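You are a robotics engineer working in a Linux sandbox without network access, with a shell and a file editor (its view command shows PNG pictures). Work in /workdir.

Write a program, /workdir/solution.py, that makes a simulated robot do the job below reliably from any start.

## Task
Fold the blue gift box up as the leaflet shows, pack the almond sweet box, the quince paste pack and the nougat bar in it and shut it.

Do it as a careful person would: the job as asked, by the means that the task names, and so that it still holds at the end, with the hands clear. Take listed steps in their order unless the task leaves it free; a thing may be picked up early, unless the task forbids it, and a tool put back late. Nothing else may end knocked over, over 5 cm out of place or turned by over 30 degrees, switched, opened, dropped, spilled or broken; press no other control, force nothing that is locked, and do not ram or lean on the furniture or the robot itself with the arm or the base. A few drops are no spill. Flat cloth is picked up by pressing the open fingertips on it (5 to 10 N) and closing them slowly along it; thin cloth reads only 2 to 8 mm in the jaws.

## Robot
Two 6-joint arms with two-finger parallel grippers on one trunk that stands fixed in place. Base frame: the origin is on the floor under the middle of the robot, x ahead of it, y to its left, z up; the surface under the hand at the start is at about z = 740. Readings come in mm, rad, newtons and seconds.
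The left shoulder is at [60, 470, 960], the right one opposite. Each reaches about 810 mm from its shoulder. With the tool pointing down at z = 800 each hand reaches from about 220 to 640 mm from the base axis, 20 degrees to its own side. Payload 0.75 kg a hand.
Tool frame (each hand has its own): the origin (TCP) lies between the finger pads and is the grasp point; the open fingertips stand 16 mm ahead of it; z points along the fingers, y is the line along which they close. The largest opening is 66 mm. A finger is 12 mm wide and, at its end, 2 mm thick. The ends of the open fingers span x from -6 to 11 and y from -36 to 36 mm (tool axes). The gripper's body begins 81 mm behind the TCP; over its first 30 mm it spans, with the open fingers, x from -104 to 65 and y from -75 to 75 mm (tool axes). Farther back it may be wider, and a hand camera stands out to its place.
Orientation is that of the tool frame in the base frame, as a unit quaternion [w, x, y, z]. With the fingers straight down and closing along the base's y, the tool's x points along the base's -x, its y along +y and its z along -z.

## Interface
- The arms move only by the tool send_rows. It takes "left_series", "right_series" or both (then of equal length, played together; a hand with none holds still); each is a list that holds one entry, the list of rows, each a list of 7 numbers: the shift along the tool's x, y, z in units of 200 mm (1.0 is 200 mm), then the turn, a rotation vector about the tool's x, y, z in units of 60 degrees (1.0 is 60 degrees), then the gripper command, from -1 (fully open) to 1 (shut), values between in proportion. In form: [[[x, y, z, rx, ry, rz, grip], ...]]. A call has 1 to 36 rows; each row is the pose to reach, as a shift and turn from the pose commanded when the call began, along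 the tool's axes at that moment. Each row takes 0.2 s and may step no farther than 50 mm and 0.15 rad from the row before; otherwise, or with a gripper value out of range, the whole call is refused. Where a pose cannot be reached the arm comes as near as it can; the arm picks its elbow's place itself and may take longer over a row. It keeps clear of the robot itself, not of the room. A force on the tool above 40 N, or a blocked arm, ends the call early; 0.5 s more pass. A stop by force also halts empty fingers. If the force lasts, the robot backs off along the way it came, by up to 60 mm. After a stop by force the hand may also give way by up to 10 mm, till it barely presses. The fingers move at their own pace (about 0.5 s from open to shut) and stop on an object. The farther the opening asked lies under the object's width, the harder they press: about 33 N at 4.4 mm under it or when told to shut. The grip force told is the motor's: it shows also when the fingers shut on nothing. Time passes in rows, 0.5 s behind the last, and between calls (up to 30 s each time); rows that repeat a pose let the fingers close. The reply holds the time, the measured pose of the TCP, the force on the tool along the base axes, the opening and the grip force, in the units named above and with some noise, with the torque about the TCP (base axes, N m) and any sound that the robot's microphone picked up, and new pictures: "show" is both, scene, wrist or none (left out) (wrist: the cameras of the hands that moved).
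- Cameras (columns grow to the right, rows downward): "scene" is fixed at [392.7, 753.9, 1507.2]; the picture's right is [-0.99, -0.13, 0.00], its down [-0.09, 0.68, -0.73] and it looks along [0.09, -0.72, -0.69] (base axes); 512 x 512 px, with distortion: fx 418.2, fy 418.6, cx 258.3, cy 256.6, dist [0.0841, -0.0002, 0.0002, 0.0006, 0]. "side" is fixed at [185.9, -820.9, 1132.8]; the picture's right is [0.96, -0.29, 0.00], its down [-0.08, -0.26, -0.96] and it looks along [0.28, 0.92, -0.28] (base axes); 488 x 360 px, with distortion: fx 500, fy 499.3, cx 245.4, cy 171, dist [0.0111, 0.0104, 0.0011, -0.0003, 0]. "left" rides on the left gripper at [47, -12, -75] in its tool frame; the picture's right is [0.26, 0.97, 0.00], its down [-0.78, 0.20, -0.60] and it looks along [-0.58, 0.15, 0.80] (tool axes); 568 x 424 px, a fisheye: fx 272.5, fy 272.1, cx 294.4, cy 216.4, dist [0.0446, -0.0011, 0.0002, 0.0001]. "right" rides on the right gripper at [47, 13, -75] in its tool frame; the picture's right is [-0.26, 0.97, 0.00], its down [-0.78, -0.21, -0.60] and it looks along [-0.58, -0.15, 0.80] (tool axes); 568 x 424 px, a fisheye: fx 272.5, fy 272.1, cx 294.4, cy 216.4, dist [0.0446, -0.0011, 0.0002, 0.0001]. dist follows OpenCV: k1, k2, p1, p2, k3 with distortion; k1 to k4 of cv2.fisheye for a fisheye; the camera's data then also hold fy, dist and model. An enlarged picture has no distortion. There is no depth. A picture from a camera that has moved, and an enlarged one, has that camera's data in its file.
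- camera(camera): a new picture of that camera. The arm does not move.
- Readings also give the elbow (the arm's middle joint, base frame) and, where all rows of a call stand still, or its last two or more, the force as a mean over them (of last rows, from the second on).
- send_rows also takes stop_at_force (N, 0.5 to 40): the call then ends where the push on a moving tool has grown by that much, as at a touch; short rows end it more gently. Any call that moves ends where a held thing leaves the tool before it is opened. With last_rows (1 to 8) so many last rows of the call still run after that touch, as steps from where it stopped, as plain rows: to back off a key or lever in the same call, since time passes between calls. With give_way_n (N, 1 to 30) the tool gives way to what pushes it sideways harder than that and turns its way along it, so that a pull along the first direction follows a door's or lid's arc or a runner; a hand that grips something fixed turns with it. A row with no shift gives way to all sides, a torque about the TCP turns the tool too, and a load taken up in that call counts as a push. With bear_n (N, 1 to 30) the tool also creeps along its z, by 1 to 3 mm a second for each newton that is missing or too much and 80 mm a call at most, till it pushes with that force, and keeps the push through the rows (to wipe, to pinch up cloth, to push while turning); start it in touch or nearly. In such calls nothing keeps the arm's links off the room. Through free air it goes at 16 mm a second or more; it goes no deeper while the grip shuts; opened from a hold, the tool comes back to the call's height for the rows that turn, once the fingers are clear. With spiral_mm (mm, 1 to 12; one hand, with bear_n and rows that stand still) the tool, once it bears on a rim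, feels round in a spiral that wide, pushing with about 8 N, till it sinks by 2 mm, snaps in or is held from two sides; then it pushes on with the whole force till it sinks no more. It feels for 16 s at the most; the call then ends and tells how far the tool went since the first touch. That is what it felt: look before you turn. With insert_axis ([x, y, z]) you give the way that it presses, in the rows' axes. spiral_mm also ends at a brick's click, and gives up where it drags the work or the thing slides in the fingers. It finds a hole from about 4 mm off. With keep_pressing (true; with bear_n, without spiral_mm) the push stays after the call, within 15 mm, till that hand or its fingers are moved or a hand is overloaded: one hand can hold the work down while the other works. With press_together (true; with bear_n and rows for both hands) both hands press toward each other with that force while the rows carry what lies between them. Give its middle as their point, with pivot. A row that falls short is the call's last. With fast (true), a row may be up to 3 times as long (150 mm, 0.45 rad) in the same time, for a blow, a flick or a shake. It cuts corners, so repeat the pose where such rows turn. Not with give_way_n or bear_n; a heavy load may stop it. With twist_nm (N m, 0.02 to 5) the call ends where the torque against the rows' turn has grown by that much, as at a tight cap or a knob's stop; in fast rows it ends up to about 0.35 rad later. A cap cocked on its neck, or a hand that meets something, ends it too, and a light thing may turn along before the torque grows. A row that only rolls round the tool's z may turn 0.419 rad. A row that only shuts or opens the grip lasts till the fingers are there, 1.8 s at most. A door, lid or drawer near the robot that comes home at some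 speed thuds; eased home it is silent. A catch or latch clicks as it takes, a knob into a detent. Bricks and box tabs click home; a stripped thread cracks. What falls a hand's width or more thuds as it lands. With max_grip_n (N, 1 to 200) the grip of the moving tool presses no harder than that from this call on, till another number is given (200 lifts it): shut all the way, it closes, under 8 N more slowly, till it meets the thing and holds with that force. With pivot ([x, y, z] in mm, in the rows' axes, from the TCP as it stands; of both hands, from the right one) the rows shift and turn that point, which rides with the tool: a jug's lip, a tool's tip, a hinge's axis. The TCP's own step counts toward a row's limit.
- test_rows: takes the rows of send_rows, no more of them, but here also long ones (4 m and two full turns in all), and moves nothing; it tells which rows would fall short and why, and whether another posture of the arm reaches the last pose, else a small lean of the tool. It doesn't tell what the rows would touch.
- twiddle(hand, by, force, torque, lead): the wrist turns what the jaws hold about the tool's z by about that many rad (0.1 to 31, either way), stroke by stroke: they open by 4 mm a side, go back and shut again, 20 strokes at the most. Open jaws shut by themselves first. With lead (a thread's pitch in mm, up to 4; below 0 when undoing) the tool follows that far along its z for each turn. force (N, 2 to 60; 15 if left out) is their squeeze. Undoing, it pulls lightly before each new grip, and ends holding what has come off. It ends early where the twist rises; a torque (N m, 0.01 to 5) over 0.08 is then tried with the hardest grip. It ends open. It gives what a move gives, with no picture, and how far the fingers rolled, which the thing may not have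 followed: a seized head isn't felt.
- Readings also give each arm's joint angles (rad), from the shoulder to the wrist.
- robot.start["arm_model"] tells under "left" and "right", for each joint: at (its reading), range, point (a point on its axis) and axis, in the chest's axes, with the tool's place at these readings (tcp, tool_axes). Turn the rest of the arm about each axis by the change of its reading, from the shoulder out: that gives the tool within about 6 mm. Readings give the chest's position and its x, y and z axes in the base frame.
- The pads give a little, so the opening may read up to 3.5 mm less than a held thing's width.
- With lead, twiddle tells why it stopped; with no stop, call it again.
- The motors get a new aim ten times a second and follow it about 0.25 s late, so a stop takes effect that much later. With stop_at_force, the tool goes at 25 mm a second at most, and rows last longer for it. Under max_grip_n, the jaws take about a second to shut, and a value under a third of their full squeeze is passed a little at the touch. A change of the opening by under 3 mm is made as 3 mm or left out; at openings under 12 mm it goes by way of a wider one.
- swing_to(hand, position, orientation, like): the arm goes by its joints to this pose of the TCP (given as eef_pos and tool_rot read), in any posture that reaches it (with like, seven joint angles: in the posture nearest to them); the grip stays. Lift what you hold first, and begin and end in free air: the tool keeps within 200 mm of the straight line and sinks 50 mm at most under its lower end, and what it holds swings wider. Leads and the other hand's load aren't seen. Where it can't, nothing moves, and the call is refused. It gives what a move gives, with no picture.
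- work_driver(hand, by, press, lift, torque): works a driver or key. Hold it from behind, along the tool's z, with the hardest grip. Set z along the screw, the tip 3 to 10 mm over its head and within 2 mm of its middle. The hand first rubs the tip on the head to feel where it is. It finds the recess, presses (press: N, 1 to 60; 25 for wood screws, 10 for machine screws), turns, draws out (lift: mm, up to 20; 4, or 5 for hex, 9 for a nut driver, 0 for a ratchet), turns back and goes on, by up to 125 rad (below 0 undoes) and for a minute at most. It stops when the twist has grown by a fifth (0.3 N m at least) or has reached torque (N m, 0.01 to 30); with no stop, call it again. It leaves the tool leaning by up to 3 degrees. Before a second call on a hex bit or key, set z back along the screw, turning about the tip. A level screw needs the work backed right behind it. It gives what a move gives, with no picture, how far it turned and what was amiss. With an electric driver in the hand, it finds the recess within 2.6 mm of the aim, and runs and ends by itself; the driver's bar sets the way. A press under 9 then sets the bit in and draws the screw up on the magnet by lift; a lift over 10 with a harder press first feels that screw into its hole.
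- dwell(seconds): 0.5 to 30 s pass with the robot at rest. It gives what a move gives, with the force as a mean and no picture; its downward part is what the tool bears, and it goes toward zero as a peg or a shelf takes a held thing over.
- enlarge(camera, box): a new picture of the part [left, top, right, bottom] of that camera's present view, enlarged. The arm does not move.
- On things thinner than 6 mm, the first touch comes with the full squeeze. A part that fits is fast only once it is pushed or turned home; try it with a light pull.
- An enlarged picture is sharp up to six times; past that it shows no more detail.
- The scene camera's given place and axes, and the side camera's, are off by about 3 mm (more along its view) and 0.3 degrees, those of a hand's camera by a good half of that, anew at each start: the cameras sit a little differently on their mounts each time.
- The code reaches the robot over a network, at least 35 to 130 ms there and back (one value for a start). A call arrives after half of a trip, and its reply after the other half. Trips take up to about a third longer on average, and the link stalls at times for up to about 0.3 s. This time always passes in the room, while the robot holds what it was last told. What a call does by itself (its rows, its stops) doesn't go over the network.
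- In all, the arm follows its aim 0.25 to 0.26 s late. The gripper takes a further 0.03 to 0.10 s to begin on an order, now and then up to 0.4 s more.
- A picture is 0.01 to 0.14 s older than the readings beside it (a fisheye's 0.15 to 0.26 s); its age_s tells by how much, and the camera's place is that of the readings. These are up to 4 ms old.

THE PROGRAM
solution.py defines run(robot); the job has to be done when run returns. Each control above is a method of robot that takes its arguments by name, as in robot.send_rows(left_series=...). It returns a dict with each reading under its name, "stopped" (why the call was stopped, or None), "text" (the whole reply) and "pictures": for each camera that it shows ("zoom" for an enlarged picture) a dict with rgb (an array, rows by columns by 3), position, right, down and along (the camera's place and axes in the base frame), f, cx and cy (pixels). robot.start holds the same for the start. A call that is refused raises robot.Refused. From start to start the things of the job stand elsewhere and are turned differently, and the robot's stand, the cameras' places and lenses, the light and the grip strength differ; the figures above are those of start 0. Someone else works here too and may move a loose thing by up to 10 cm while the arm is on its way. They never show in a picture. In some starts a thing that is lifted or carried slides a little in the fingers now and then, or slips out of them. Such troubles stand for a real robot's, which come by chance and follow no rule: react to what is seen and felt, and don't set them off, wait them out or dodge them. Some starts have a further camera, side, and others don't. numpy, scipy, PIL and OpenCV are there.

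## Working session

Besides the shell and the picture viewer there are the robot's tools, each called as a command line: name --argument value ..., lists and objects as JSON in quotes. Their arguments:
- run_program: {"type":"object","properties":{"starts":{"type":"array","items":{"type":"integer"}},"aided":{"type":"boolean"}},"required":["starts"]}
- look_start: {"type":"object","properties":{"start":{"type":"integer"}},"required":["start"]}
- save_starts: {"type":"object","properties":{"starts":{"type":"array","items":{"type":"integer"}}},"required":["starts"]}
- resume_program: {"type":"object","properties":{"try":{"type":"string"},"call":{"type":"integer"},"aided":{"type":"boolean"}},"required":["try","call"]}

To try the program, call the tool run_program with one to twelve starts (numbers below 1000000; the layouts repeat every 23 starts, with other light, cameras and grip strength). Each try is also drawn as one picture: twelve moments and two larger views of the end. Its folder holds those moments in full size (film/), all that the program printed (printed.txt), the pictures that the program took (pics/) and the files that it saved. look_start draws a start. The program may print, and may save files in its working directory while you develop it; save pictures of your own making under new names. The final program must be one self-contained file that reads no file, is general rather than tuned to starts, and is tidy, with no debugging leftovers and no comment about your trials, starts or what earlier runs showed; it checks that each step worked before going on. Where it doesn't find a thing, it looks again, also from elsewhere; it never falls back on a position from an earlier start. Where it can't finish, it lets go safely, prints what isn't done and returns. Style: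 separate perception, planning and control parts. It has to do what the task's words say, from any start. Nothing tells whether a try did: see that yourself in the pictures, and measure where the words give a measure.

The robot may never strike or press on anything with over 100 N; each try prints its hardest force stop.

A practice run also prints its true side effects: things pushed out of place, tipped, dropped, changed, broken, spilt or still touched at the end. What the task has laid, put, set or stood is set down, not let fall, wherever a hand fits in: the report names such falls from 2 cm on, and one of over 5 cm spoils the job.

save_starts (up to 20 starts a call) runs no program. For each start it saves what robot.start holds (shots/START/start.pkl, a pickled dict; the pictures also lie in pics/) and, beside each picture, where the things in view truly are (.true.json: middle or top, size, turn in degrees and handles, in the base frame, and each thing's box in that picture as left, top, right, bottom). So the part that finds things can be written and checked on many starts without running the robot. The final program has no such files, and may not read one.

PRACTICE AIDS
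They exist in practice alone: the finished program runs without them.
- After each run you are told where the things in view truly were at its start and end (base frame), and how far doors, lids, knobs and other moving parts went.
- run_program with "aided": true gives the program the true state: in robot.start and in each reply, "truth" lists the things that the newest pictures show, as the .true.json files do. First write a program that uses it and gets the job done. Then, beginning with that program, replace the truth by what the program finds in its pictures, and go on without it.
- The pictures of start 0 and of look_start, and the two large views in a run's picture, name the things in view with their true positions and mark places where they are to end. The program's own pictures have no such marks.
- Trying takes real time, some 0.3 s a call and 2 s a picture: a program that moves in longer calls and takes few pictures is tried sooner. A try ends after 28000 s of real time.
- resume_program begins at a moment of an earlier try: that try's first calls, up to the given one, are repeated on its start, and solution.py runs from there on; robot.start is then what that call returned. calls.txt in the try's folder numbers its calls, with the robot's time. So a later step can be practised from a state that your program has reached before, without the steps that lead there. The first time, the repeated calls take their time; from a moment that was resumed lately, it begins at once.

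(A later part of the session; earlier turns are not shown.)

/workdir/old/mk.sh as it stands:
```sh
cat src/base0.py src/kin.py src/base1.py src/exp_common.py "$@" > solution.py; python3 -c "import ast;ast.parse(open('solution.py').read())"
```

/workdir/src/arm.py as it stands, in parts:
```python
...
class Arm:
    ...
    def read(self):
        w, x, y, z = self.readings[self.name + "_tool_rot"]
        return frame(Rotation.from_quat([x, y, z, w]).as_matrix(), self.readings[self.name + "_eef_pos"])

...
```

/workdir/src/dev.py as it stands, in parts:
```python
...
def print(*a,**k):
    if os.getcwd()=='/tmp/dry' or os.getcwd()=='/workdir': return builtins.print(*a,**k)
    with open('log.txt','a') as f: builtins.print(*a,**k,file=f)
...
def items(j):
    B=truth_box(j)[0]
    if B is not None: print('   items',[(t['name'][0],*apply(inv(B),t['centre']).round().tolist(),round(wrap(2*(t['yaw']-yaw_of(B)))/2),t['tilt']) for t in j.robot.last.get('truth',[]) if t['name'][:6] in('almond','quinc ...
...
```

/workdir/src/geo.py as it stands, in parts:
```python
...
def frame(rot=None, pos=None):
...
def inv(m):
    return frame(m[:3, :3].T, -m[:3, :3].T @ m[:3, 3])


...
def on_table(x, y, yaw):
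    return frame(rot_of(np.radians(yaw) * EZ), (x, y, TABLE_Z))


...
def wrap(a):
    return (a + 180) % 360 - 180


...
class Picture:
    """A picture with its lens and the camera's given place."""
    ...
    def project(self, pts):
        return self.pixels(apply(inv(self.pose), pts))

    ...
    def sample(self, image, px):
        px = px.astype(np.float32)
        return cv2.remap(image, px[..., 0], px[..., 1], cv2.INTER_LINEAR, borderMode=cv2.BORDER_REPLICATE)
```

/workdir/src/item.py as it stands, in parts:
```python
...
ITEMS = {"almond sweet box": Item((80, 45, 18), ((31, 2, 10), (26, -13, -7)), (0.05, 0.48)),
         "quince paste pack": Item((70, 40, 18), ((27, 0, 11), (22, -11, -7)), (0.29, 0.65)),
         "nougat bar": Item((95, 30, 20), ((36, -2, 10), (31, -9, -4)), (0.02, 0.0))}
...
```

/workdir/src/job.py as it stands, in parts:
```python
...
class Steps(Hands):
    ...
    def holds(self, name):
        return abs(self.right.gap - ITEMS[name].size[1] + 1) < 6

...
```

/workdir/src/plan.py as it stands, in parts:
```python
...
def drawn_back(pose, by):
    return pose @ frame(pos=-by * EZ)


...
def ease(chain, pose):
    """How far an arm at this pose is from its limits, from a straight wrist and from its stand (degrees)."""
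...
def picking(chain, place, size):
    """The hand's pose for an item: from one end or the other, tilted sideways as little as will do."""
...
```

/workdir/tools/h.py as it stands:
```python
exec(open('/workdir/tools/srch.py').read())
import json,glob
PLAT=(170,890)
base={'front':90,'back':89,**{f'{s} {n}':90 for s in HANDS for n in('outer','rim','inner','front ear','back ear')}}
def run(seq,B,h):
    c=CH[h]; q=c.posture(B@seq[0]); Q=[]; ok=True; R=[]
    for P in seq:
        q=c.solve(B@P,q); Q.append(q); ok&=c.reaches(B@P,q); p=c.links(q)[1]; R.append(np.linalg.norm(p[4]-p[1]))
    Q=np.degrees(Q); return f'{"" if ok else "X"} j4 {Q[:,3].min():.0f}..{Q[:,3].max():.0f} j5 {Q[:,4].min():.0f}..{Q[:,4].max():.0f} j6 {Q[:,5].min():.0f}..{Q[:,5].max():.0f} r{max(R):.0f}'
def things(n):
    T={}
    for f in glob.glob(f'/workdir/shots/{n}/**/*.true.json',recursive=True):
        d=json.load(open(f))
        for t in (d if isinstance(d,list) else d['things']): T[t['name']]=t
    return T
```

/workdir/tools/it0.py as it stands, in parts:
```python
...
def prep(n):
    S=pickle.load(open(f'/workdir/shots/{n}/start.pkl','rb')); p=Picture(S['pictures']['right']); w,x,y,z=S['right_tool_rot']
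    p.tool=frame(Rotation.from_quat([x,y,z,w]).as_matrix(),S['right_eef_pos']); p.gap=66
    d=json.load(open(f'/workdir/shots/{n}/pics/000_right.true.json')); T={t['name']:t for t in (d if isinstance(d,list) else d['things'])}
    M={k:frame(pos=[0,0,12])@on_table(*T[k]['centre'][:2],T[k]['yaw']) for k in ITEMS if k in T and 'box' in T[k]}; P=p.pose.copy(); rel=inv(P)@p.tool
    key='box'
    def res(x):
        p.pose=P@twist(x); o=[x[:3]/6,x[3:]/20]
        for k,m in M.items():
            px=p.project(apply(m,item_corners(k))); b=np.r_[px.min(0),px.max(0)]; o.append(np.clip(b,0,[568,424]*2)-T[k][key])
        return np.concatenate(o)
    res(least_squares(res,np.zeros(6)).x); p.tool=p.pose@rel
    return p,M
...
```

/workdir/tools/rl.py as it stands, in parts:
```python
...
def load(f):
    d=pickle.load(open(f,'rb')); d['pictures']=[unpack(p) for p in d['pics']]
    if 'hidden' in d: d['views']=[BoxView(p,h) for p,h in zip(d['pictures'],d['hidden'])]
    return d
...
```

```bash
cd /workdir; for s in 0 1 8 5 11; do echo "--- $s"; sed -n '/== 5/,$p' runs/071_start$s/log.txt | cut -c1-130 | grep -v 'shut_lid:\|approach' | head -30; done
```

```text
--- 0
== 5 t=1290
#633 340,105,-12 0.96  e(1 0 0) 
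#668 341,106,-11 0.96  e(2 -1 -0) RW=96
#691 341,106,-11 0.98  e(1 -1 0) 
#715 342,105,-11 0.97  e(2 -2 0) 
== 6 t=1530
#724 through:2 l [ 87.1 -14.1 189.2] F [ 8 -5  1] g60/0.1 dB [-2  2  0]  back=91 LW=96 lid=-15 RI=88 tuck=69
#725 through:2 l [ 42.6 -14.8 169.6] F [ 7 -4  3] g60/0.3 dB [-2  2  0]  lid=5 tuck=87
#726 through:2 l [ 25.5 -14.9 151. ] F [ 4 -4  3] g48/0.9 dB [-2  2  0]  front=90 lid=14 tuck=111
#727 through:2 l [ 22.5 -14.8 138.8] F [-7  3  4] g41/1.5 dB [-2  2  0]  lid=18 tuck=130
#728 through:2 l [ -5.9 -10.4 113.7] F [ 6 -5  0] g39/2.6 dB [-4  5  0]  lid=37 RFE=90
#729 through:2 l [-15.1 -10.4 100.3] F [ 3 -3  1] g39/2.3 dB [-4  5  0]  lid=49
#730 through:2 l [-21.7 -10.9  87.1] F [-1  1  5] g39/2.8 dB [-3  4  0]  lid=61
#731 through:2 l [-35.1 -13.6  82. ] F [ 1 -1  0] g66/0.5 dB [-4  2  0]  lid=63 tuck=105
#732 through:2 l [-44.7 -14.1  59. ] F [-3  4  3] g66/0.3 dB [-5  1  0]  lid=89 tuck=91
#747 337,108,-11 0.90x4  e(-1 -0 0) 
== 7 t=1618
--- 1
== 5 t=1386
   glance 0.87 18751
#671 343,105,-10 0.96  e(2 1 0) 
#704 345,106,-10 0.95  e(2 0 -0) RW=97
#729 346,102,-10 0.97  e(1 1 -1) 
#752 347,99,-10 0.97  e(2 -1 -0) 
== 6 t=1632
   glance 0.88 8012
#761 through:2 l [ 87.6 -14.8 190.4] F [10 -6  2] g60/0.0 dB [-1  3  0]  back=91 LW=96 lid=-13 RBE=90 RI=89 RR=90 tuck=64
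#762 through:2 l [ 44.3 -14.6 170.8] F [ 7 -4  3] g60/0.6 dB [-1  3  0]  lid=5 tuck=83
#763 through:2 l [ 25.9 -14.9 153.2] F [ 6 -2  4] g48/1.2 dB [-1  3  0]  front=90 lid=14 tuck=107
#764 through:2 l [ 22.2 -15.4 139.4] F [-8  2  3] g41/1.1 dB [-1  3  0]  lid=18 RW=94 tuck=127
#765 through:2 l [ -7.4 -13.3 114.7] F [ 3 -4  2] g40/2.1 dB [-2  4  0]  lid=38 RFE=90
#766 through:2 l [-16.9 -13.3 100.6] F [ 3 -4  1] g40/2.7 dB [-2  4  0]  lid=50
#767 through:2 l [-24.1 -14.   84.7] F [1 2 2] g41/2.3 dB [-3  4  0]  lid=63 tuck=123
#768 through:2 l [-35.6 -15.1  84.4] F [ 2  0 -1] g66/0.1 dB [-4  2  0]  lid=60 tuck=105
#769 through:2 l [-45.9 -16.4  58.7] F [-4  5  4] g66/0.0 dB [-4  2  0]  lid=89 tuck=91
#785 342,102,-9 0.90x4  e(-0 1 0) 
== 7 t=1723
--- 8
== 5 t=1261
#637 342,105,-11 0.93  e(1 -0 0) 
#669 343,104,-11 0.93  e(0 -1 -0) lid=-29 RW=95
#692 343,103,-11 0.97  e(1 -0 -0) 
#716 343,102,-11 0.96  e(1 -1 -0) 
== 6 t=1495
#725 through:2 l [ 86.9 -12.6 186.7] F [10 -5  2] g60/0.0 dB [-1  1  0]  back=91 LW=96 lid=-12 RI=88 tuck=66
#726 through:2 l [ 41.7 -12.6 168. ] F [ 8 -3  4] g61/0.4 dB [-1  1  0]  lid=8 tuck=83
#727 through:2 l [ 23.8 -12.5 149.8] F [ 5 -1  3] g48/1.1 dB [-1  1  0]  front=91 lid=17 tuck=108
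#728 through:2 l [ 18.7 -13.4 135.3] F [-10   2   3] g40/1.4 dB [-1  1  0]  lid=21 tuck=127
#729 through:2 l [ -8.8  -9.7 112.8] F [ 5 -5  2] g40/1.3 dB [-1  2  0]  lid=39 tuck=124
#730 through:2 l [-18.2  -9.2  98. ] F [ 4 -4  1] g41/2.7 dB [-1  2  0]  lid=52
#731 through:2 l [-23.9  -9.2  84.9] F [ 0 -1  5] g41/3.0 dB [-1  2  0]  lid=62 tuck=121
#732 through:2 l [-39.3 -10.7  79.8] F [-1  2  0] g66/0.8 dB [-4  0  0]  lid=65 tuck=105
#733 through:2 l [-48.  -11.3  58. ] F [-4  6  4] g66/0.5 dB [-4  0  0]  lid=88 tuck=91
#748 338,104,-11 0.90x4  e(-1 1 -0) 
== 7 t=1586
--- 5
== 5 t=1300
#656 339,104,-11 0.96  e(1 -2 0) front=90
#692 340,104,-11 0.96  e(2 -2 0) RW=95
#714 340,105,-10 0.97  e(2 -2 0) 
#736 341,105,-10 0.97  e(2 -2 0) 
== 6 t=1538
#745 through:2 l [ 87.6 -14.2 189.6] F [ 9 -4  2] g60/0.1 dB [-2  2  0]  back=91 LW=79 lid=-14 RI=88 tuck=67
#746 through:2 l [ 43.  -14.6 171.9] F [ 7 -4  4] g60/0.1 dB [-2  2  0]  lid=5 tuck=84
#747 through:2 l [ 25.4 -14.7 153.9] F [ 5 -4  4] g48/1.2 dB [-2  2  0]  lid=14 tuck=110
#748 through:2 l [ 21.5 -15.2 138.8] F [-7  3  3] g40/0.8 dB [-2  2  0]  lid=16 tuck=128
#749 through:2 l [ -1.1 -10.2 119.1] F [ 7 -4  4] g40/2.6 dB [-5  4  0]  LW=84 lid=28 RFE=90 tuck=133
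#750 through:2 l [ -8.6 -12.8 110.8] F [ 4 -3  7] g41/4.5 dB [-16   2   1]  tuck=138
#751 through:2 l [-12.6 -13.3  95.5] F [ 5 -1 10] g41/5.6 dB [-30   2   1]  tuck=130
#752 through:2 l [-37.4 -15.   82.5] F [0 1 0] g66/1.2 dB [-51   0  -2]  lid=21 tuck=81
#753 through:2 l [-35.2 -18.9  77. ] F [-5 10 20] g66/1.2 dB [-54   0  -2]  tuck=91
   stop 760 row 14 (left hand): the force on the tool passed its limit at 43
Trying to fold the panel 'lid': stopped in row 14 (left hand): the force on the tool passed its limit at 43 N (the readings are fr
#776 254,141,42 0.77x4  e(17 16 -8) t26 LW=128(-48) lid=-1(+31) RW=74(+21) tuck=42(-22)
   glance 0.63 19118
Trying to fold the panel 'lid': the box seems to have been moved
#793 213,141,48 0.75x4  e(-10 46 -0) t27 LW=128(-55) lid=-1(+25) RW=74(+17) tuck=42(-9)
   glance 0.87 18839
#799 through:2 l [  4.9 -14.9 161.3] F [-1 -1  5] g60/0.7 dB [  7 -38  -9] t27 LW=137 lid=4 RR=91 tuck=83
#800 through:2 l [  3.  -15.7 158.5] F [-1  4  4] g60/1.2 dB [  8 -35 -11] t27 LW=140 lid=7 tuck=106
#801 through:2 l [ -0.8 -12.3 139.6] F [-2  1  8] g48/2.3 dB [  6 -31 -13] t21 LW=131 lid=13 tuck=120
#802 through:2 l [ -2.5 -13.3 132.5] F [-7 -3  6] g41/2.9 dB [ 14 -29 -10] t21 back=89 LR=91 LW=133 lid=17
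#803 through:2 l [ -7.5 -15.5 124.7] F [ 5 13 21] g44/11.8 dB [ 15 -29  -9] t20 lid=20
#804 through:2 l [-13.2 -20.1 103.9] F [3 2 7] g49/6.6 dB [  0 -29 -13] t23 back=91 LW=143 lid=9 tuck=123
#805 through:2 l [-12.5 -21.   98.7] F [8 6 9] g47/8.2 dB [ -3 -28 -14] t22 tuck=125
   stop 806 row 6 (left hand): the arm was blocked (hand on the robot's body
--- 11
== 5 t=1286
#657 343,106,-11 0.96  e(2 0 0) 
#691 344,108,-10 0.95  e(1 -0 -0) RW=90
#715 345,107,-10 0.98  e(1 -0 -0) 
#738 346,106,-10 0.97  e(2 -1 -0) 
#752 346,105,-10 0.96  e(2 -1 -0) 
== 6 t=1559
#761 through:2 l [ 87.3 -15.2 189.6] F [11 -5  2] g60/0.1 dB [-2  2  0]  back=90 LW=97 lid=-15 RI=90 RR=90 tuck=68
#762 through:2 l [ 43.8 -15.4 170.4] F [ 8 -5  3] g60/0.8 dB [-2  2  0]  lid=4 tuck=87
#763 through:2 l [ 25.6 -15.1 151. ] F [ 6 -3  3] g48/1.3 dB [-2  2  0]  front=90 lid=13 tuck=111
#764 through:2 l [ 21.  -15.2 137.6] F [-8  3  4] g41/1.3 dB [-2  2  0]  lid=18 tuck=130
#765 through:2 l [ -6.4 -11.1 114.2] F [ 5 -5  0] g40/2.1 dB [-3  4  0]  lid=36 RFE=90
#766 through:2 l [-15.4 -11.5 100.3] F [ 3 -4  2] g40/2.2 dB [-3  4  0]  lid=48
#767 through:2 l [-20.4 -12.5  85.9] F [0 1 5] g40/2.8 dB [-3  3  0]  lid=60
#768 through:2 l [-35.4 -13.9  82.7] F [ 0  1 -2] g66/0.1 dB [-4  2  0]  tuck=95
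#769 through:2 l [-44.1 -15.3  62.2] F [-7  8  8] g66/0.1 dB [-4  1  0]  lid=85 tuck=60
#778 338,113,-12 0.94  e(-1 1 -0) lid=54
#783 through:2 l [-32.7 -12.9 103.7] F [-5  3  1] g60/0.1 dB [ 1 -1  0]  lid=64 tuck=66
#784 through:2 l [-32.8 -14.8 112.5] F [ 2 -4 -1] g60/0.2 dB [ 2 -2  1]  lid=60 tuck=80
#785 through:2 l [-24.  -10.2  98.5] F [-1  0  3] g47/0.3 dB [17  1  0]  lid=65 tuck=84
#786 through:2 l [-20.  -11.   90.9] F [-5  4  2] g40/0.3 dB [22  2  1]  lid=66 tuck=88
#787 through:2 l [-20.6 -11.   90. ] F [-2  5  2] g40/1.1 dB [22  2  1]  
#788 through:2 l [-21.1 -11.9  90.2] F [0 1 0] g40/0.4 dB [23  1  1]  tuck=85
#789 through:2 l [-22.8 -14.4  86.4] F [1 0 3] g40/0.2 dB [23  0  1]  lid=70 tuck=82
#790 through:2 l [-39.8 -15.9  82.2] F [ 0  1 -3] g66/0.0 dB [23  0  1]  lid=71 tuck=74
#791 through:2 l [-47.3 -16.4  63.2] F [-5  7  8] g66/0.1 dB [23  0  1]  lid=86 tuck=56
#800 356,113,-11 0.92  e(-3 1 0) lid=54
#805 through:2 l [-32.7 -13.6 103.4] F [-6  3  2] g60/0.0 dB [ 3 -1  0]  lid=64
#806 through:2 l [-31.7 -14.1 112.1] F [ 3 -5 -2] g60/0.3 dB [4 0 0]  lid=62 tuck=76
#807 through:2 l [-25.7 -10.4  96. ] F [-4  2  2] g48/0.1 dB [16  1  0]  lid=67 tuck=82
```

```bash
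cd /workdir; for s in 6 7; do echo "--- $s"; sed -n '/== 1/,$p' runs/071_start$s/log.txt | cut -c1-130 | grep -v '^   stop' | head -32; done; for s in 10 12; do echo "--- $s"; sed -n '/== 3/,$p' runs/071_start$s/log.txt | cut -c1-130 | head -20; done; grep -h "pinch\|down \|click" runs/071_start*/log.txt | tr -s ' ' | tr '\n' ';' | sed 's/heard: //g; s/ pinch/\npinch/g' | cut -c1-100
```

```text
--- 6
== 1 t=338
Trying to fold the panel 'front': stopped in row 4 (left hand): the force on the tool passed its limit at 40 N (the readings are f
#225 381,166,83 0.98  e(-0 1 -0) front=79 LFE=-8 RFE=-8(-8)
#240 386,107,90 0.98  e(-1 1 -0) 
#271 380,117,90 0.96  e(0 -0 0) back=93 LBE=-43 lid=-33(+4) RBE=-43(+15) tuck=9
== 2 t=487
#287 365,217,159 0.97  e(3 0 -0) LFE=-8(-8) RBE=-43(+32) RFE=-8(-8) RI=21(+7)
#310 363,218,159 0.97  e(4 -0 1) back=81(+5) LFE=-8(-8) RBE=89
#326 365,217,159 0.98  e(2 0 0) front=73 LFE=-8(-8) RFE=85(+5)
#338 365,217,159 0.98  e(2 -1 0) LFE=-7(-8)
#352 360,219,159 0.97  e(8 -1 1) back=68(+9) front=63(-9) LBE=-43(+8) LFE=-7(-8) LI=22(+8) lid=-32(-13)
Trying to roll the right inner wall in: stopped in row 18 (left hand): the force on the tool passed its limit at 40 N (the reading
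#365 365,217,158 0.98  e(2 -0 0) LFE=-7(-8)
Trying to roll the right inner wall in: stopped in row 18 (left hand): the force on the tool passed its limit at 40 N (the reading
#378 364,219,159 0.98  e(3 -0 0) LFE=-7(-8) LI=22(+7)
   pinch 42.1
Trying to roll the right inner wall in: stopped in row 2 (left hand): the force on the tool passed its limit at 46 N (the readings
#394 364,219,159 0.98  e(2 0 0) LFE=-6(-10)
Trying to roll the right inner wall in: stopped in row 3 (left hand): the force on the tool passed its limit at 43 N (the readings
#408 364,218,159 0.98  e(1 0 0) LFE=-6(-9)
Trying to roll the right inner wall in: stopped in row 3 (left hand): the force on the tool passed its limit at 45 N (the readings
#422 364,219,159 0.98  e(1 0 0) LFE=-6(-9)
TROUBLE could not roll the right inner wall in
--- 7
== 1 t=383
#251 379,162,83 0.98  e(-1 -1 0) front=92 LFE=-31 RFE=-31(-9)
#267 385,105,90 0.98  e(-1 -1 0) 
#298 381,114,90 0.96  e(1 -1 0) back=93 LBE=-42 lid=-32(+4) RBE=-42(+38) tuck=8
== 2 t=548
#315 366,219,158 0.98  e(1 0 1) RBE=-42(+38)
#338 366,220,158 0.98  e(0 -0 1) back=81 RBE=90
#354 370,219,155 0.98  e(0 -0 0) front=79 RFE=82(+4)
#366 370,219,155 0.98  e(0 -1 0) 
#381 369,220,155 0.98  e(1 -1 0) 
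   pinch 8.4
   down [ -7.2 -84.5  12.5] [-3.1 -0.2 23.5]
#398 370,219,156 0.98  e(-2 0 0) 
   pinch 8.8
   down [ -1.3 -85.8   3.2] [ 2.5 -1.4  9.9]
#411 370,220,156 0.98  e(-2 0 1) 
   pinch 8.4
   down [ -7.6 -85.3   9.4] [ 1.2 -0.5 19.4]
#424 369,220,156 0.98  e(-0 0 1) 
   pinch 8.8
   down [ -5.4 -85.2   5.9] [ 3.  -4.1 11.1]
#437 369,221,156 0.98  e(0 -0 1) 
   pinch 8.8
   down [ -2.7 -84.6   3.1] [ 2.5 -3.6  9. ]
#450 369,221,156 0.98  e(1 -0 1) 
TROUBLE could not roll the right inner wall in
--- 10
== 3 t=896
#448 401,132,-14 0.94  e(1 -2 0) RO=90 RR=93
#472 406,127,-16 0.95  e(2 -3 0) front=90 LBE=84
#488 405,128,-15 0.95  e(1 -2 -0) LFE=91
#502 405,130,-15 0.96  e(0 -0 -0) LO=42
#515 405,131,-15 0.96  e(1 1 0) LI=27 LO=51
   pinch 13.4
   down [ 4.2 85.2  7.4] [-3.6 -2.5 25.1]
#528 404,132,-14 0.97  e(1 -0 0) LI=108 LO=90 LR=70
#539 404,132,-13 0.97  e(1 -0 1) 
#551 403,132,-14 0.97  e(1 -1 0) 
#563 403,132,-13 0.97  e(1 -0 1) 
#573 403,135,-14 0.96  e(0 2 0) LI=64(+30) LO=52(+4)
#584 403,134,-14 0.96  e(-0 1 -0) LI=64(+30)
TROUBLE could not press the left tabs home
--- 12
== 3 t=783
#401 404,133,-13 0.92  e(3 -1 1) RO=90 RR=93
#425 409,131,-15 0.95  e(1 -3 1) LBE=86
#441 409,133,-14 0.94  e(1 -2 1) LFE=90(-5)
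#455 411,131,-13 0.93  e(4 -2 2) LFE=90(-7) LO=42
#476 395,137,-14 0.95  e(1 -1 1) LI=28 tuck=10(-11)
#498 396,140,-13 0.94  e(1 -1 1) LI=29(+11) LO=52
   pinch 13.2
   down [ 6.6 85.6  7.5] [-4.  -1.7 21.9]
#511 396,141,-13 0.96  e(1 -1 0) LI=108 LO=90 LR=70
#522 396,140,-13 0.96  e(1 -1 1) 
#534 396,140,-13 0.96  e(1 -1 1) 
#545 396,140,-13 0.96  e(1 -1 0) 
#557 396,143,-13 0.95  e(1 2 -0) LI=63(+30) LO=52
#569 396,143,-14 0.95  e(1 1 -0) LI=65(+30)
TROUBLE could not press the left tabs home

pinch 9.0; ! 359 click, click; down [ -5.1 -85.5 4.3] [ 3.5 -1.3 10.1];
pinch 8.5; ! 471 click, click; down [10.3 86.8 18.1] [-6. 4.3 31.2];
pinch 8.8; ! 344 click, click; down [ -3.8 -86.1 4.9] [ 2.1 -1.8 11.5];
pinch 11.9; ! 487 click, click; down [ 6.3 85.9 6.1] [-1.6 0.3 19.1];
pinch 9.0; ! 409 click, click; down [ -5.8 -85.8 5.4] [ 1.3 -0.5 12.1];
pinch 13.4; down [ 4.2 85.2 7.4] [-3.6 -2.5 25.1];
pinch 8.7; ! 346 click, click; down [ -5. -85.1 5.3] [ 0.3 -0.8 11. ];
pinch 12.2; ! 492 click, click; down [ 1.7 86.3 6.4] [-2.7 -1.2 27.6];
pinch 8.6; ! 362 click, click; down [ -4.2 -84.8 4.3] [ 2.4 -4.8 11.2];
pinch 13.2; down [ 6.6 85.6 7.5] [-4. -1.7 21.9];
pinch 8.5; ! 392 click, click; down [ -8. -87.4 13.1] [-5.5 3.9 28.2];
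pinch 10.9; ! 504 click, click; down [ 4.1 87.2 5.4] [-3.7 1. 18.7];
pinch 13.3; down [ -1.8 -86.1 3.9] [ 1.9 -3.5 13.2]; ! 389 click, click;
pinch 9.0; ! 493 click, click; down [ 7.3 85.7 7.1] [-4.9 1.3 19.6];
pinch 42.1;
pinch 8.4; down [ -7.2 -84.5 12.5] [-3.1 -0.2 23.5];
pinch 8.8; down [ -1.3 -85.8 3.2] [ 2.5 -1.4 9.9];
pinch 8.4; down [ -7.6 -85.3 9.4] [ 1.2 -0.5 19.4];
pinch 8.8; down [ -5.4 -85.2 5.9] [ 3. -4.1 11.1];
pinch 8.8; down [ -2.7 -84.6 3.1] [ 2.5 -3.6 9. ];
pinch 8.7; ! 358 click, click; down [ -6.6 -85.7 13.1] [-4.3 0.8 23.9];
pinch 12.6; down [ 2.1 85.8 6.3] [-2.6 -3.5 22.7]; ! 475 click, click;
```

```bash
cd /workdir; cat > /tmp/v.py <<'E'
exec(open('/workdir/tools/rl.py').read().split("if __name__")[0])
ims=[]
for s in (4,9):
    d=load(f'/workdir/runs/071_start{s}/look_0089.pkl'); ims.append(d['pictures'][1].rgb[...,::-1])
cv2.imwrite('/workdir/view/m.png',np.hstack(ims))
E
python3 /tmp/v.py; cat tools/lay2.py | head -30; python3 - <<'E'
import json,glob
for n in (4,9):
    T={}
    for f in glob.glob(f'/workdir/shots/{n}/**/*.true.json',recursive=True):
        d=json.load(open(f))
        for t in (d if isinstance(d,list) else d['things']): T[t['name']]=t
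    print(n,[(k,v.get('centre'),v.get('size')) for k,v in T.items() if 'gift' not in k])
E
```

```text
exec(open('/workdir/tools/lib.py').read())
import json,glob
def truth(s):
    T={}
    for f in glob.glob(f'/workdir/shots/{s}/pics/*.true.json'): T.update(json.load(open(f)))
    return T
if __name__=='__main__':
  print(truth(3)['sweets board'],truth(3)['nougat bar'])
  for s in range(23):
    T=truth(s); o=f'{s:2d}'
    for k in('blue gift box','sweets board','almond sweet box','quince paste pack','nougat bar'):
        t=T.get(k)
        if t is None: o+=' |  -'; continue
        c=t.get('centre') or t.get('middle'); o+=' | %4d %4d %4d'%(c[0],c[1],t['yaw']+(90 if k[0]=='b' else 0))
        if k[0]=='s':
            P=apply(on_table(c[0],c[1],t['yaw']),[(a*t['size'][0]/2,b*t['size'][1]/2,0) for a in(1,-1) for b in(1,-1)]); i=P[:,1].argmax(); o+=' L(%4d %4d)'%tuple(P[i,:2])
    print(o)
4 [('almond sweet box', [461.0, -297.0, 761.0], [80.0, 45.0, 18.0]), ('quince paste pack', [547.0, -283.0, 761.0], [70.0, 40.0, 18.0]), ('nougat bar', [626.0, -270.0, 762.0], [95.0, 30.0, 20.0]), ('sweets board', [542.0, -284.0, 746.0], [150.0, 260.0, 12.0])]
9 [('almond sweet box', [384.0, -351.0, 761.0], [80.0, 45.0, 18.0]), ('quince paste pack', [471.0, -341.0, 761.0], [70.0, 40.0, 18.0]), ('nougat bar', [550.0, -332.0, 762.0], [95.0, 30.0, 20.0]), ('sweets board', [466.0, -342.0, 746.0], [150.0, 260.0, 12.0])]
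```

View /workdir/view/m.png

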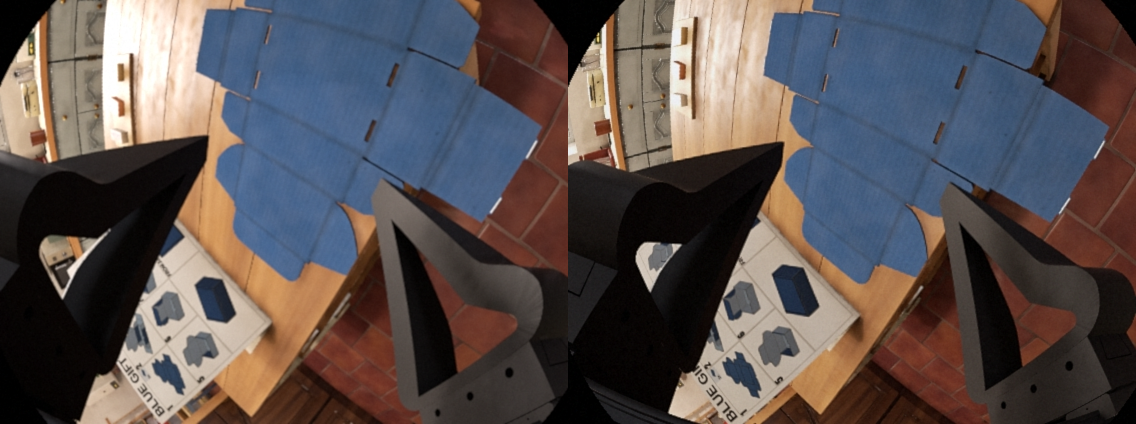

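```bash
cd /workdir; cat > /tmp/v.py <<'E'
exec(open('/workdir/tools/lib.py').read())
ims=[]
for n in range(23):
    S=pickle.load(open(f'/workdir/shots/{n}/start.pkl','rb')); p=Picture(S['pictures']['scene'])
    y,x=np.meshgrid(np.arange(700,-550,-4.),np.arange(800,100,-4.)); px=p.project(np.stack([x,y,0*x+740],-1)); im=p.sample(p.rgb,px)[...,::-1].copy(); im[~p.holds(px)]=0
    for Y in (400,500,0): cv2.line(im,((700-Y)//4,0),((700-Y)//4,200),(0,255,0),1)
    cv2.line(im,(0,150),(400,150),(0,255,0),1); cv2.putText(im,str(n),(2,16),0,.6,(0,255,255),2); ims.append(im)
ims+=[0*im]*2
cv2.imwrite('/workdir/view/m.png',np.vstack([np.hstack(ims[i:i+5]) for i in range(0,25,5)]))
E
python3 /tmp/v.py; python3 tools/lay2.py | tail -23 | cut -c1-50
```

```text
Traceback (most recent call last):
  File "/workdir/tools/lay2.py", line 8, in <module>
    print(truth(3)['sweets board'],truth(3)['nougat bar'])
          ~~~~~~~~^^^^^^^^^^^^^^^^
KeyError: 'sweets board'
```

View /workdir/view/m.png

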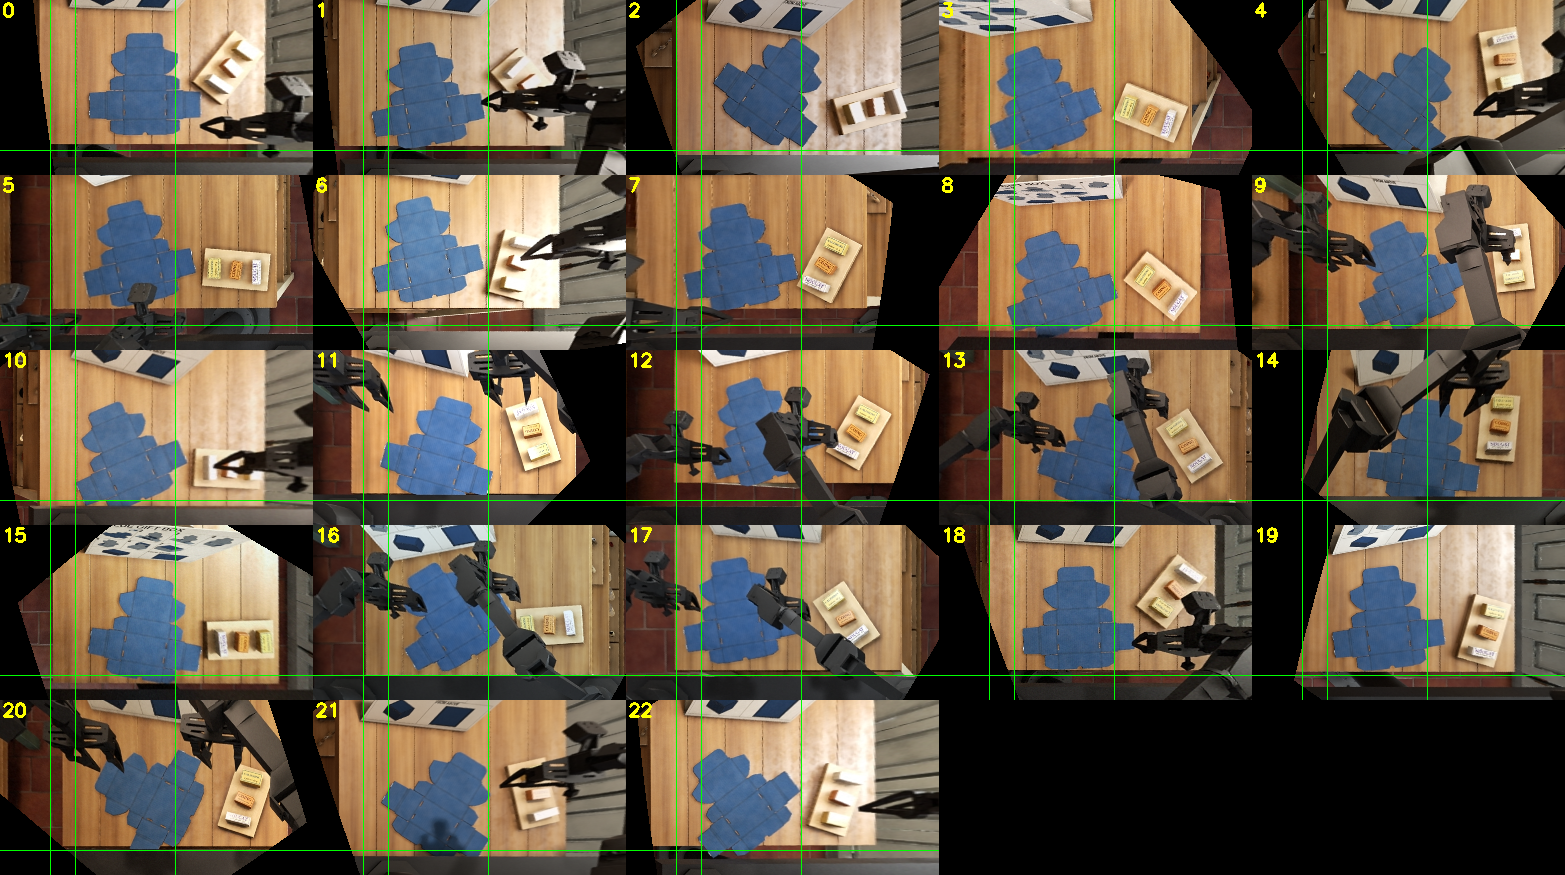

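```bash
cd /workdir; cat > tools/tab.py <<'E'
"""tab.py RUN trigger_panel lo hi panels... : tracker/true angles at the looks where the trigger panel is expected in lo..hi"""
import sys,glob,pickle,re,numpy as np
run,trig,lo,hi,*P=sys.argv[1:]
full={'F':'front','B':'back','L':'lid','T':'tuck'}
for s in 'RL':
    for k,v in dict(O='outer',R='rim',I='inner',W='wing',FE='front ear',BE='back ear').items(): full[s+k]=('right ' if s=='R' else 'left ')+v
for d in sorted(glob.glob(f'/workdir/runs/{run}_start*'),key=lambda d:int(d.split('start')[1])):
    for f in sorted(glob.glob(d+'/look_*.pkl')):
        L=pickle.load(open(f,'rb')); exp,before=L['args'][1],L['args'][3]; k=full[trig]
        if k in before and float(lo)<=exp[k]<=float(hi):
            a=L['out'][1]; T={**L['true']}
            print(d.split('start')[1].rjust(3),f[-8:-4],' '.join(f"{p}={a[full[p]]:.0f}/"+(f"{T[full[p]]:.0f}" if full[p] in T else '-') for p in P))
E
python3 tools/tab.py 071 RR 47 49 RO RR RI F B RFE RBE; python3 tools/tab.py 071 LR 47 49 LO LR LI; python3 tools/tab.py 071 LW 87 89 LW RW L T;  python3 tools/tab.py 071 F 89 91 F RFE; for s in 0 1 3 5 8 10 11 12; do grep -h "Trying\|glance" runs/071_start$s/log.txt | cut -c1-110 | grep -v lid | sed "s/^/$s /"; done | head -30
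```

```text
  0 0351 RO=50/- RR=48/- RI=26/- F=85/84 B=83/83 RFE=88/86 RBE=92/-
  1 0336 RO=47/- RR=50/- RI=27/- F=84/83 B=82/82 RFE=87/86 RBE=84/-
  3 0355 RO=54/- RR=1/- RI=23/- F=85/85 B=84/81 RFE=89/86 RBE=89/-
  3 0370 RO=55/- RR=2/- RI=22/- F=85/85 B=84/81 RFE=90/86 RBE=89/-
  3 0384 RO=51/- RR=47/- RI=25/- F=86/84 B=84/82 RFE=88/86 RBE=88/-
  5 0372 RO=48/- RR=48/- RI=27/- F=85/85 B=84/83 RFE=87/88 RBE=87/-
  6 0352 RO=57/- RR=17/- RI=35/- F=54/63 B=78/68 RFE=87/85 RBE=95/89
  7 0381 RO=52/- RR=41/- RI=23/- F=78/79 B=81/79 RFE=85/82 RBE=91/90
  8 0349 RO=48/- RR=53/- RI=23/- F=85/84 B=84/84 RFE=87/85 RBE=88/-
 10 0335 RO=51/- RR=11/- RI=18/- F=85/84 B=82/82 RFE=90/87 RBE=90/-
 10 0349 RO=52/- RR=4/- RI=27/- F=84/84 B=82/82 RFE=91/87 RBE=90/89
 10 0389 RO=53/- RR=4/- RI=24/- F=84/84 B=82/82 RFE=91/87 RBE=90/89
 10 0403 RO=51/- RR=48/- RI=27/- F=86/84 B=82/84 RFE=88/87 RBE=90/-
 11 0338 RO=50/- RR=43/- RI=27/- F=83/82 B=81/82 RFE=89/86 RBE=88/-
 12 0356 RO=49/- RR=46/- RI=30/- F=87/87 B=83/83 RFE=87/86 RBE=88/-
  0 0463 LO=51/51 LR=56/- LI=24/29
  1 0481 LO=51/50 LR=51/- LI=30/30
  3 0498 LO=52/51 LR=58/- LI=19/27
  5 0485 LO=53/51 LR=47/- LI=29/27
  8 0460 LO=54/51 LR=60/- LI=15/28
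 10 0515 LO=54/51 LR=47/- LI=28/27
 11 0486 LO=51/49 LR=48/- LI=29/26
 12 0498 LO=53/52 LR=39/- LI=40/29
  0 0715 LW=95/- RW=98/- L=-28/- T=50/-
  1 0752 LW=95/- RW=100/- L=-29/- T=48/-
  5 0736 LW=80/- RW=97/- L=-28/- T=49/-
  8 0716 LW=95/- RW=97/- L=-29/- T=53/-
 11 0738 LW=76/- RW=93/- L=-28/- T=50/-
 11 0752 LW=95/- RW=93/- L=-31/- T=50/-
  0 0205 F=93/91 RFE=-40/-
  1 0208 F=93/91 RFE=-40/-28
  3 0225 F=96/93 RFE=-40/-
  5 0245 F=96/94 RFE=-40/-38
  6 0225 F=82/79 RFE=-16/-8
  7 0251 F=94/92 RFE=-40/-31
  8 0223 F=92/90 RFE=-40/-25
 10 0204 F=96/94 RFE=-40/-38
 11 0209 F=96/93 RFE=-41/-
 12 0228 F=97/94 RFE=-43/-38
1    glance 0.88 32490
1    glance 0.87 18751
1    glance 0.88 8012
5    glance 0.63 19118
5    glance 0.87 18839
11    glance 0.87 35594
```

```bash
cd /workdir; for s in 7 6; do echo "--- $s"; sed -n '1,/== 1/p' runs/071_start$s/log.txt | cut -c1-120 | grep -v views; done; grep -n "" runs/071_start6/calls.txt | sed -n '205,214p' | cut -c1-110; python3 - <<'E'
import glob,pickle,numpy as np
for d in sorted(glob.glob('/workdir/runs/071_start*')):
    last={}; o=''
    for f in sorted(glob.glob(d+'/look_*.pkl')+glob.glob(d+'/glance_*.pkl'),key=lambda f:f[-8:])[1:]:
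        for k,(m,t) in pickle.load(open(f,'rb'))['items'].items():
            if k in last and 2<np.linalg.norm((m-last[k][0])[:3,3]) and last[k][0][1,3]<-30 and m[1,3]<0: o+=f' {k[0]} {last[k][1]}-{f[-8:-4]} {np.round((m-last[k][0])[:2,3])}'
            last[k]=(m,f[-8:-4])
    print(d[-7:],o)
E
cat > /tmp/p.py <<'E'
exec(open('/workdir/tools/h.py').read())
c=CH['right']
for n in range(23):
    T=things(n); o=f'{n:2d}'
    for k,(size,*_) in ITEMS.items():
        if k not in T: o+=' | -'; continue
        t=T[k]; m=frame(pos=[0,0,12])@on_table(*t['centre'][:2],t['yaw']); g=picking(c,m,size); r=inv(m)@g
        o+=f" | {t['centre'][0]:.0f},{t['centre'][1]:.0f},{wrap(2*t['yaw'])/2:4.0f} e{ease(c,g):4.0f} {ease(c,drawn_back(g,65)):4.0f} tilt{np.degrees(np.arcsin(r[2,1])):4.0f}"
    if min(map(float,re.findall(r'e *(-?\d+) ',o)+re.findall(r' (-?\d+) tilt',o)))<7 or re.search('tilt +-?[1-9]',o): print(o)
E
python3 /tmp/p.py
```

```text
--- 7
#51 400,241,12 0.99 G [1.7 7.1 0.7] e(0 0 -0) 
== 0 t=96
Trying to fold the panel 'left inner': send_rows was refused: row 1 steps farther than a row can; nothing moved
#75 394,225,11 0.99  e(-0 -0 0) 
#94 355,256,7 0.99  e(0 0 0) 
#113 348,260,3 0.99  e(-0 -0 0) 
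#132 349,261,3 0.99  e(0 -1 0) LI=22
#150 347,260,3 0.99  e(-0 0 0) RI=22
#169 385,178,67 0.99  e(-1 -1 0) 
#188 385,166,83 0.99  e(-1 -0 0) 
#209 378,160,83 0.99  e(-1 0 0) front=17
#229 379,160,83 0.99  e(-1 -0 0) tuck=22
== 1 t=383
--- 6
#51 437,234,12 0.98 G [ 6.8 -4.4 -0.6] e(-0 -0 0) 
== 0 t=94
   ! 62 right hand out of reach, approached as far as the arm can: row 7 (row 7: the arm would mee
#70 382,252,7 0.98  e(-0 0 -0) 
#89 352,261,3 0.98  e(-0 -0 -0) 
#107 351,262,3 0.98  e(-0 0 -0) LI=22
#126 351,262,3 0.98  e(-1 0 -0) RI=21
#145 376,175,72 0.98  e(-1 1 -1) 
#164 383,167,83 0.98  e(-0 0 -0) 
#182 380,162,83 0.98  e(-1 1 -0) front=20
#201 380,161,83 0.98  e(-0 1 -0) tuck=23
== 1 t=338
205:205 344.3 s send_rows
206:206 345.5 s send_rows
207:207 346.5 s send_rows
208:208 351.0 s send_rows
209:209 351.7 s send_rows
210:210 352.7 s send_rows
211:211 353.9 s send_rows
212:212 358.9 s send_rows
213:213 360.4 s send_rows
214:214 361.8 s send_rows
_start0 
_start1 
start10 
start11 
start12 
_start3  a 0205-0225 [-11. -28.] q 0546-0565 [-1. -2.]
_start4 
_start5 
_start6 
_start7  n 0232-0251 [ 18. -25.]
_start8 
_start9 
 1 | 403,-191, -46 e  32   37 tilt   0 | 469,-134, -55 e  20   25 tilt   0 | 529,-81, -45 e  10   17 tilt  10
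 2 | 348,-175,  18 e  14   15 tilt   0 | 371,-259,   9 e  11   12 tilt   0 | 392,-336,  19 e   8    7 tilt  10
 3 | 386,-71, -18 e  26   33 tilt   0 | 354,-152, -27 e  32   24 tilt   0 | 325,-226, -17 e  18    6 tilt   0
 4 | 461,-297, -78 e  35   43 tilt   0 | 547,-283, -87 e  24   31 tilt   0 | 626,-270, -77 e   8   14 tilt  -5
12 | 540,-279,  63 e   9    4 tilt   0 | 465,-236,  54 e  13   14 tilt   0 | 396,-196,  64 e  13   14 tilt   0
16 | 386,-162,   7 e  12   19 tilt   0 | 391,-248,  -2 e   8   16 tilt   0 | 396,-328,   8 e  10   10 tilt   5
```

```bash
cd /workdir; ls; wc -l src/*.py; cat mk.sh; cat dry.sh; cat x/f1.py
```

```text
__pycache__
dry.sh
mk.sh
old
pics
runs
shots
solution.py
src
start0
tools
view
x
   294 src/arm.py
   135 src/dev.py
   192 src/geo.py
   103 src/item.py
   477 src/job.py
   368 src/plan.py
   189 src/see.py
   183 src/track.py
   200 src/work.py
  2141 total
#!/bin/sh
# mk.sh experiment.py [state.pkl]
cd /workdir; cat src/geo.py src/see.py src/track.py src/item.py src/arm.py src/plan.py src/work.py src/job.py src/dev.py > solution.py
if [ -n "$2" ]; then echo "STATE='$(base64 -w0 $2)'" >> solution.py; python3 -c "import pickle,sys;print('resume call',pickle.load(open('$2','rb'))[0])"; else echo "STATE=None" >> solution.py; fi
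cat $1 >> solution.py; python3 -m py_compile solution.py
python3 tools/dry.py "$@" 2>&1 | tr ';' '\n' | grep -v '^ *[a-z_]*:[0-9]*$' | grep -v '^ *$' | cut -c1-200
_alook=Arm.look
def alook(a):
    p=_alook(a)
    if a.name=='right' and JOB.stage==5: record(JOB,'item',[p])
    return p
Arm.look=alook
_pack=Steps.pack
def pack(j,name): _pack(j,name); items(j)
Steps.pack=pack
def experiment(j):
    trace('shut_lid')
    try: stages(j); j.clear_hands()
    except (Trouble,Mishap) as e: print('TROUBLE',e); j.give_up()
    shot(j,'scene',r=130)
```

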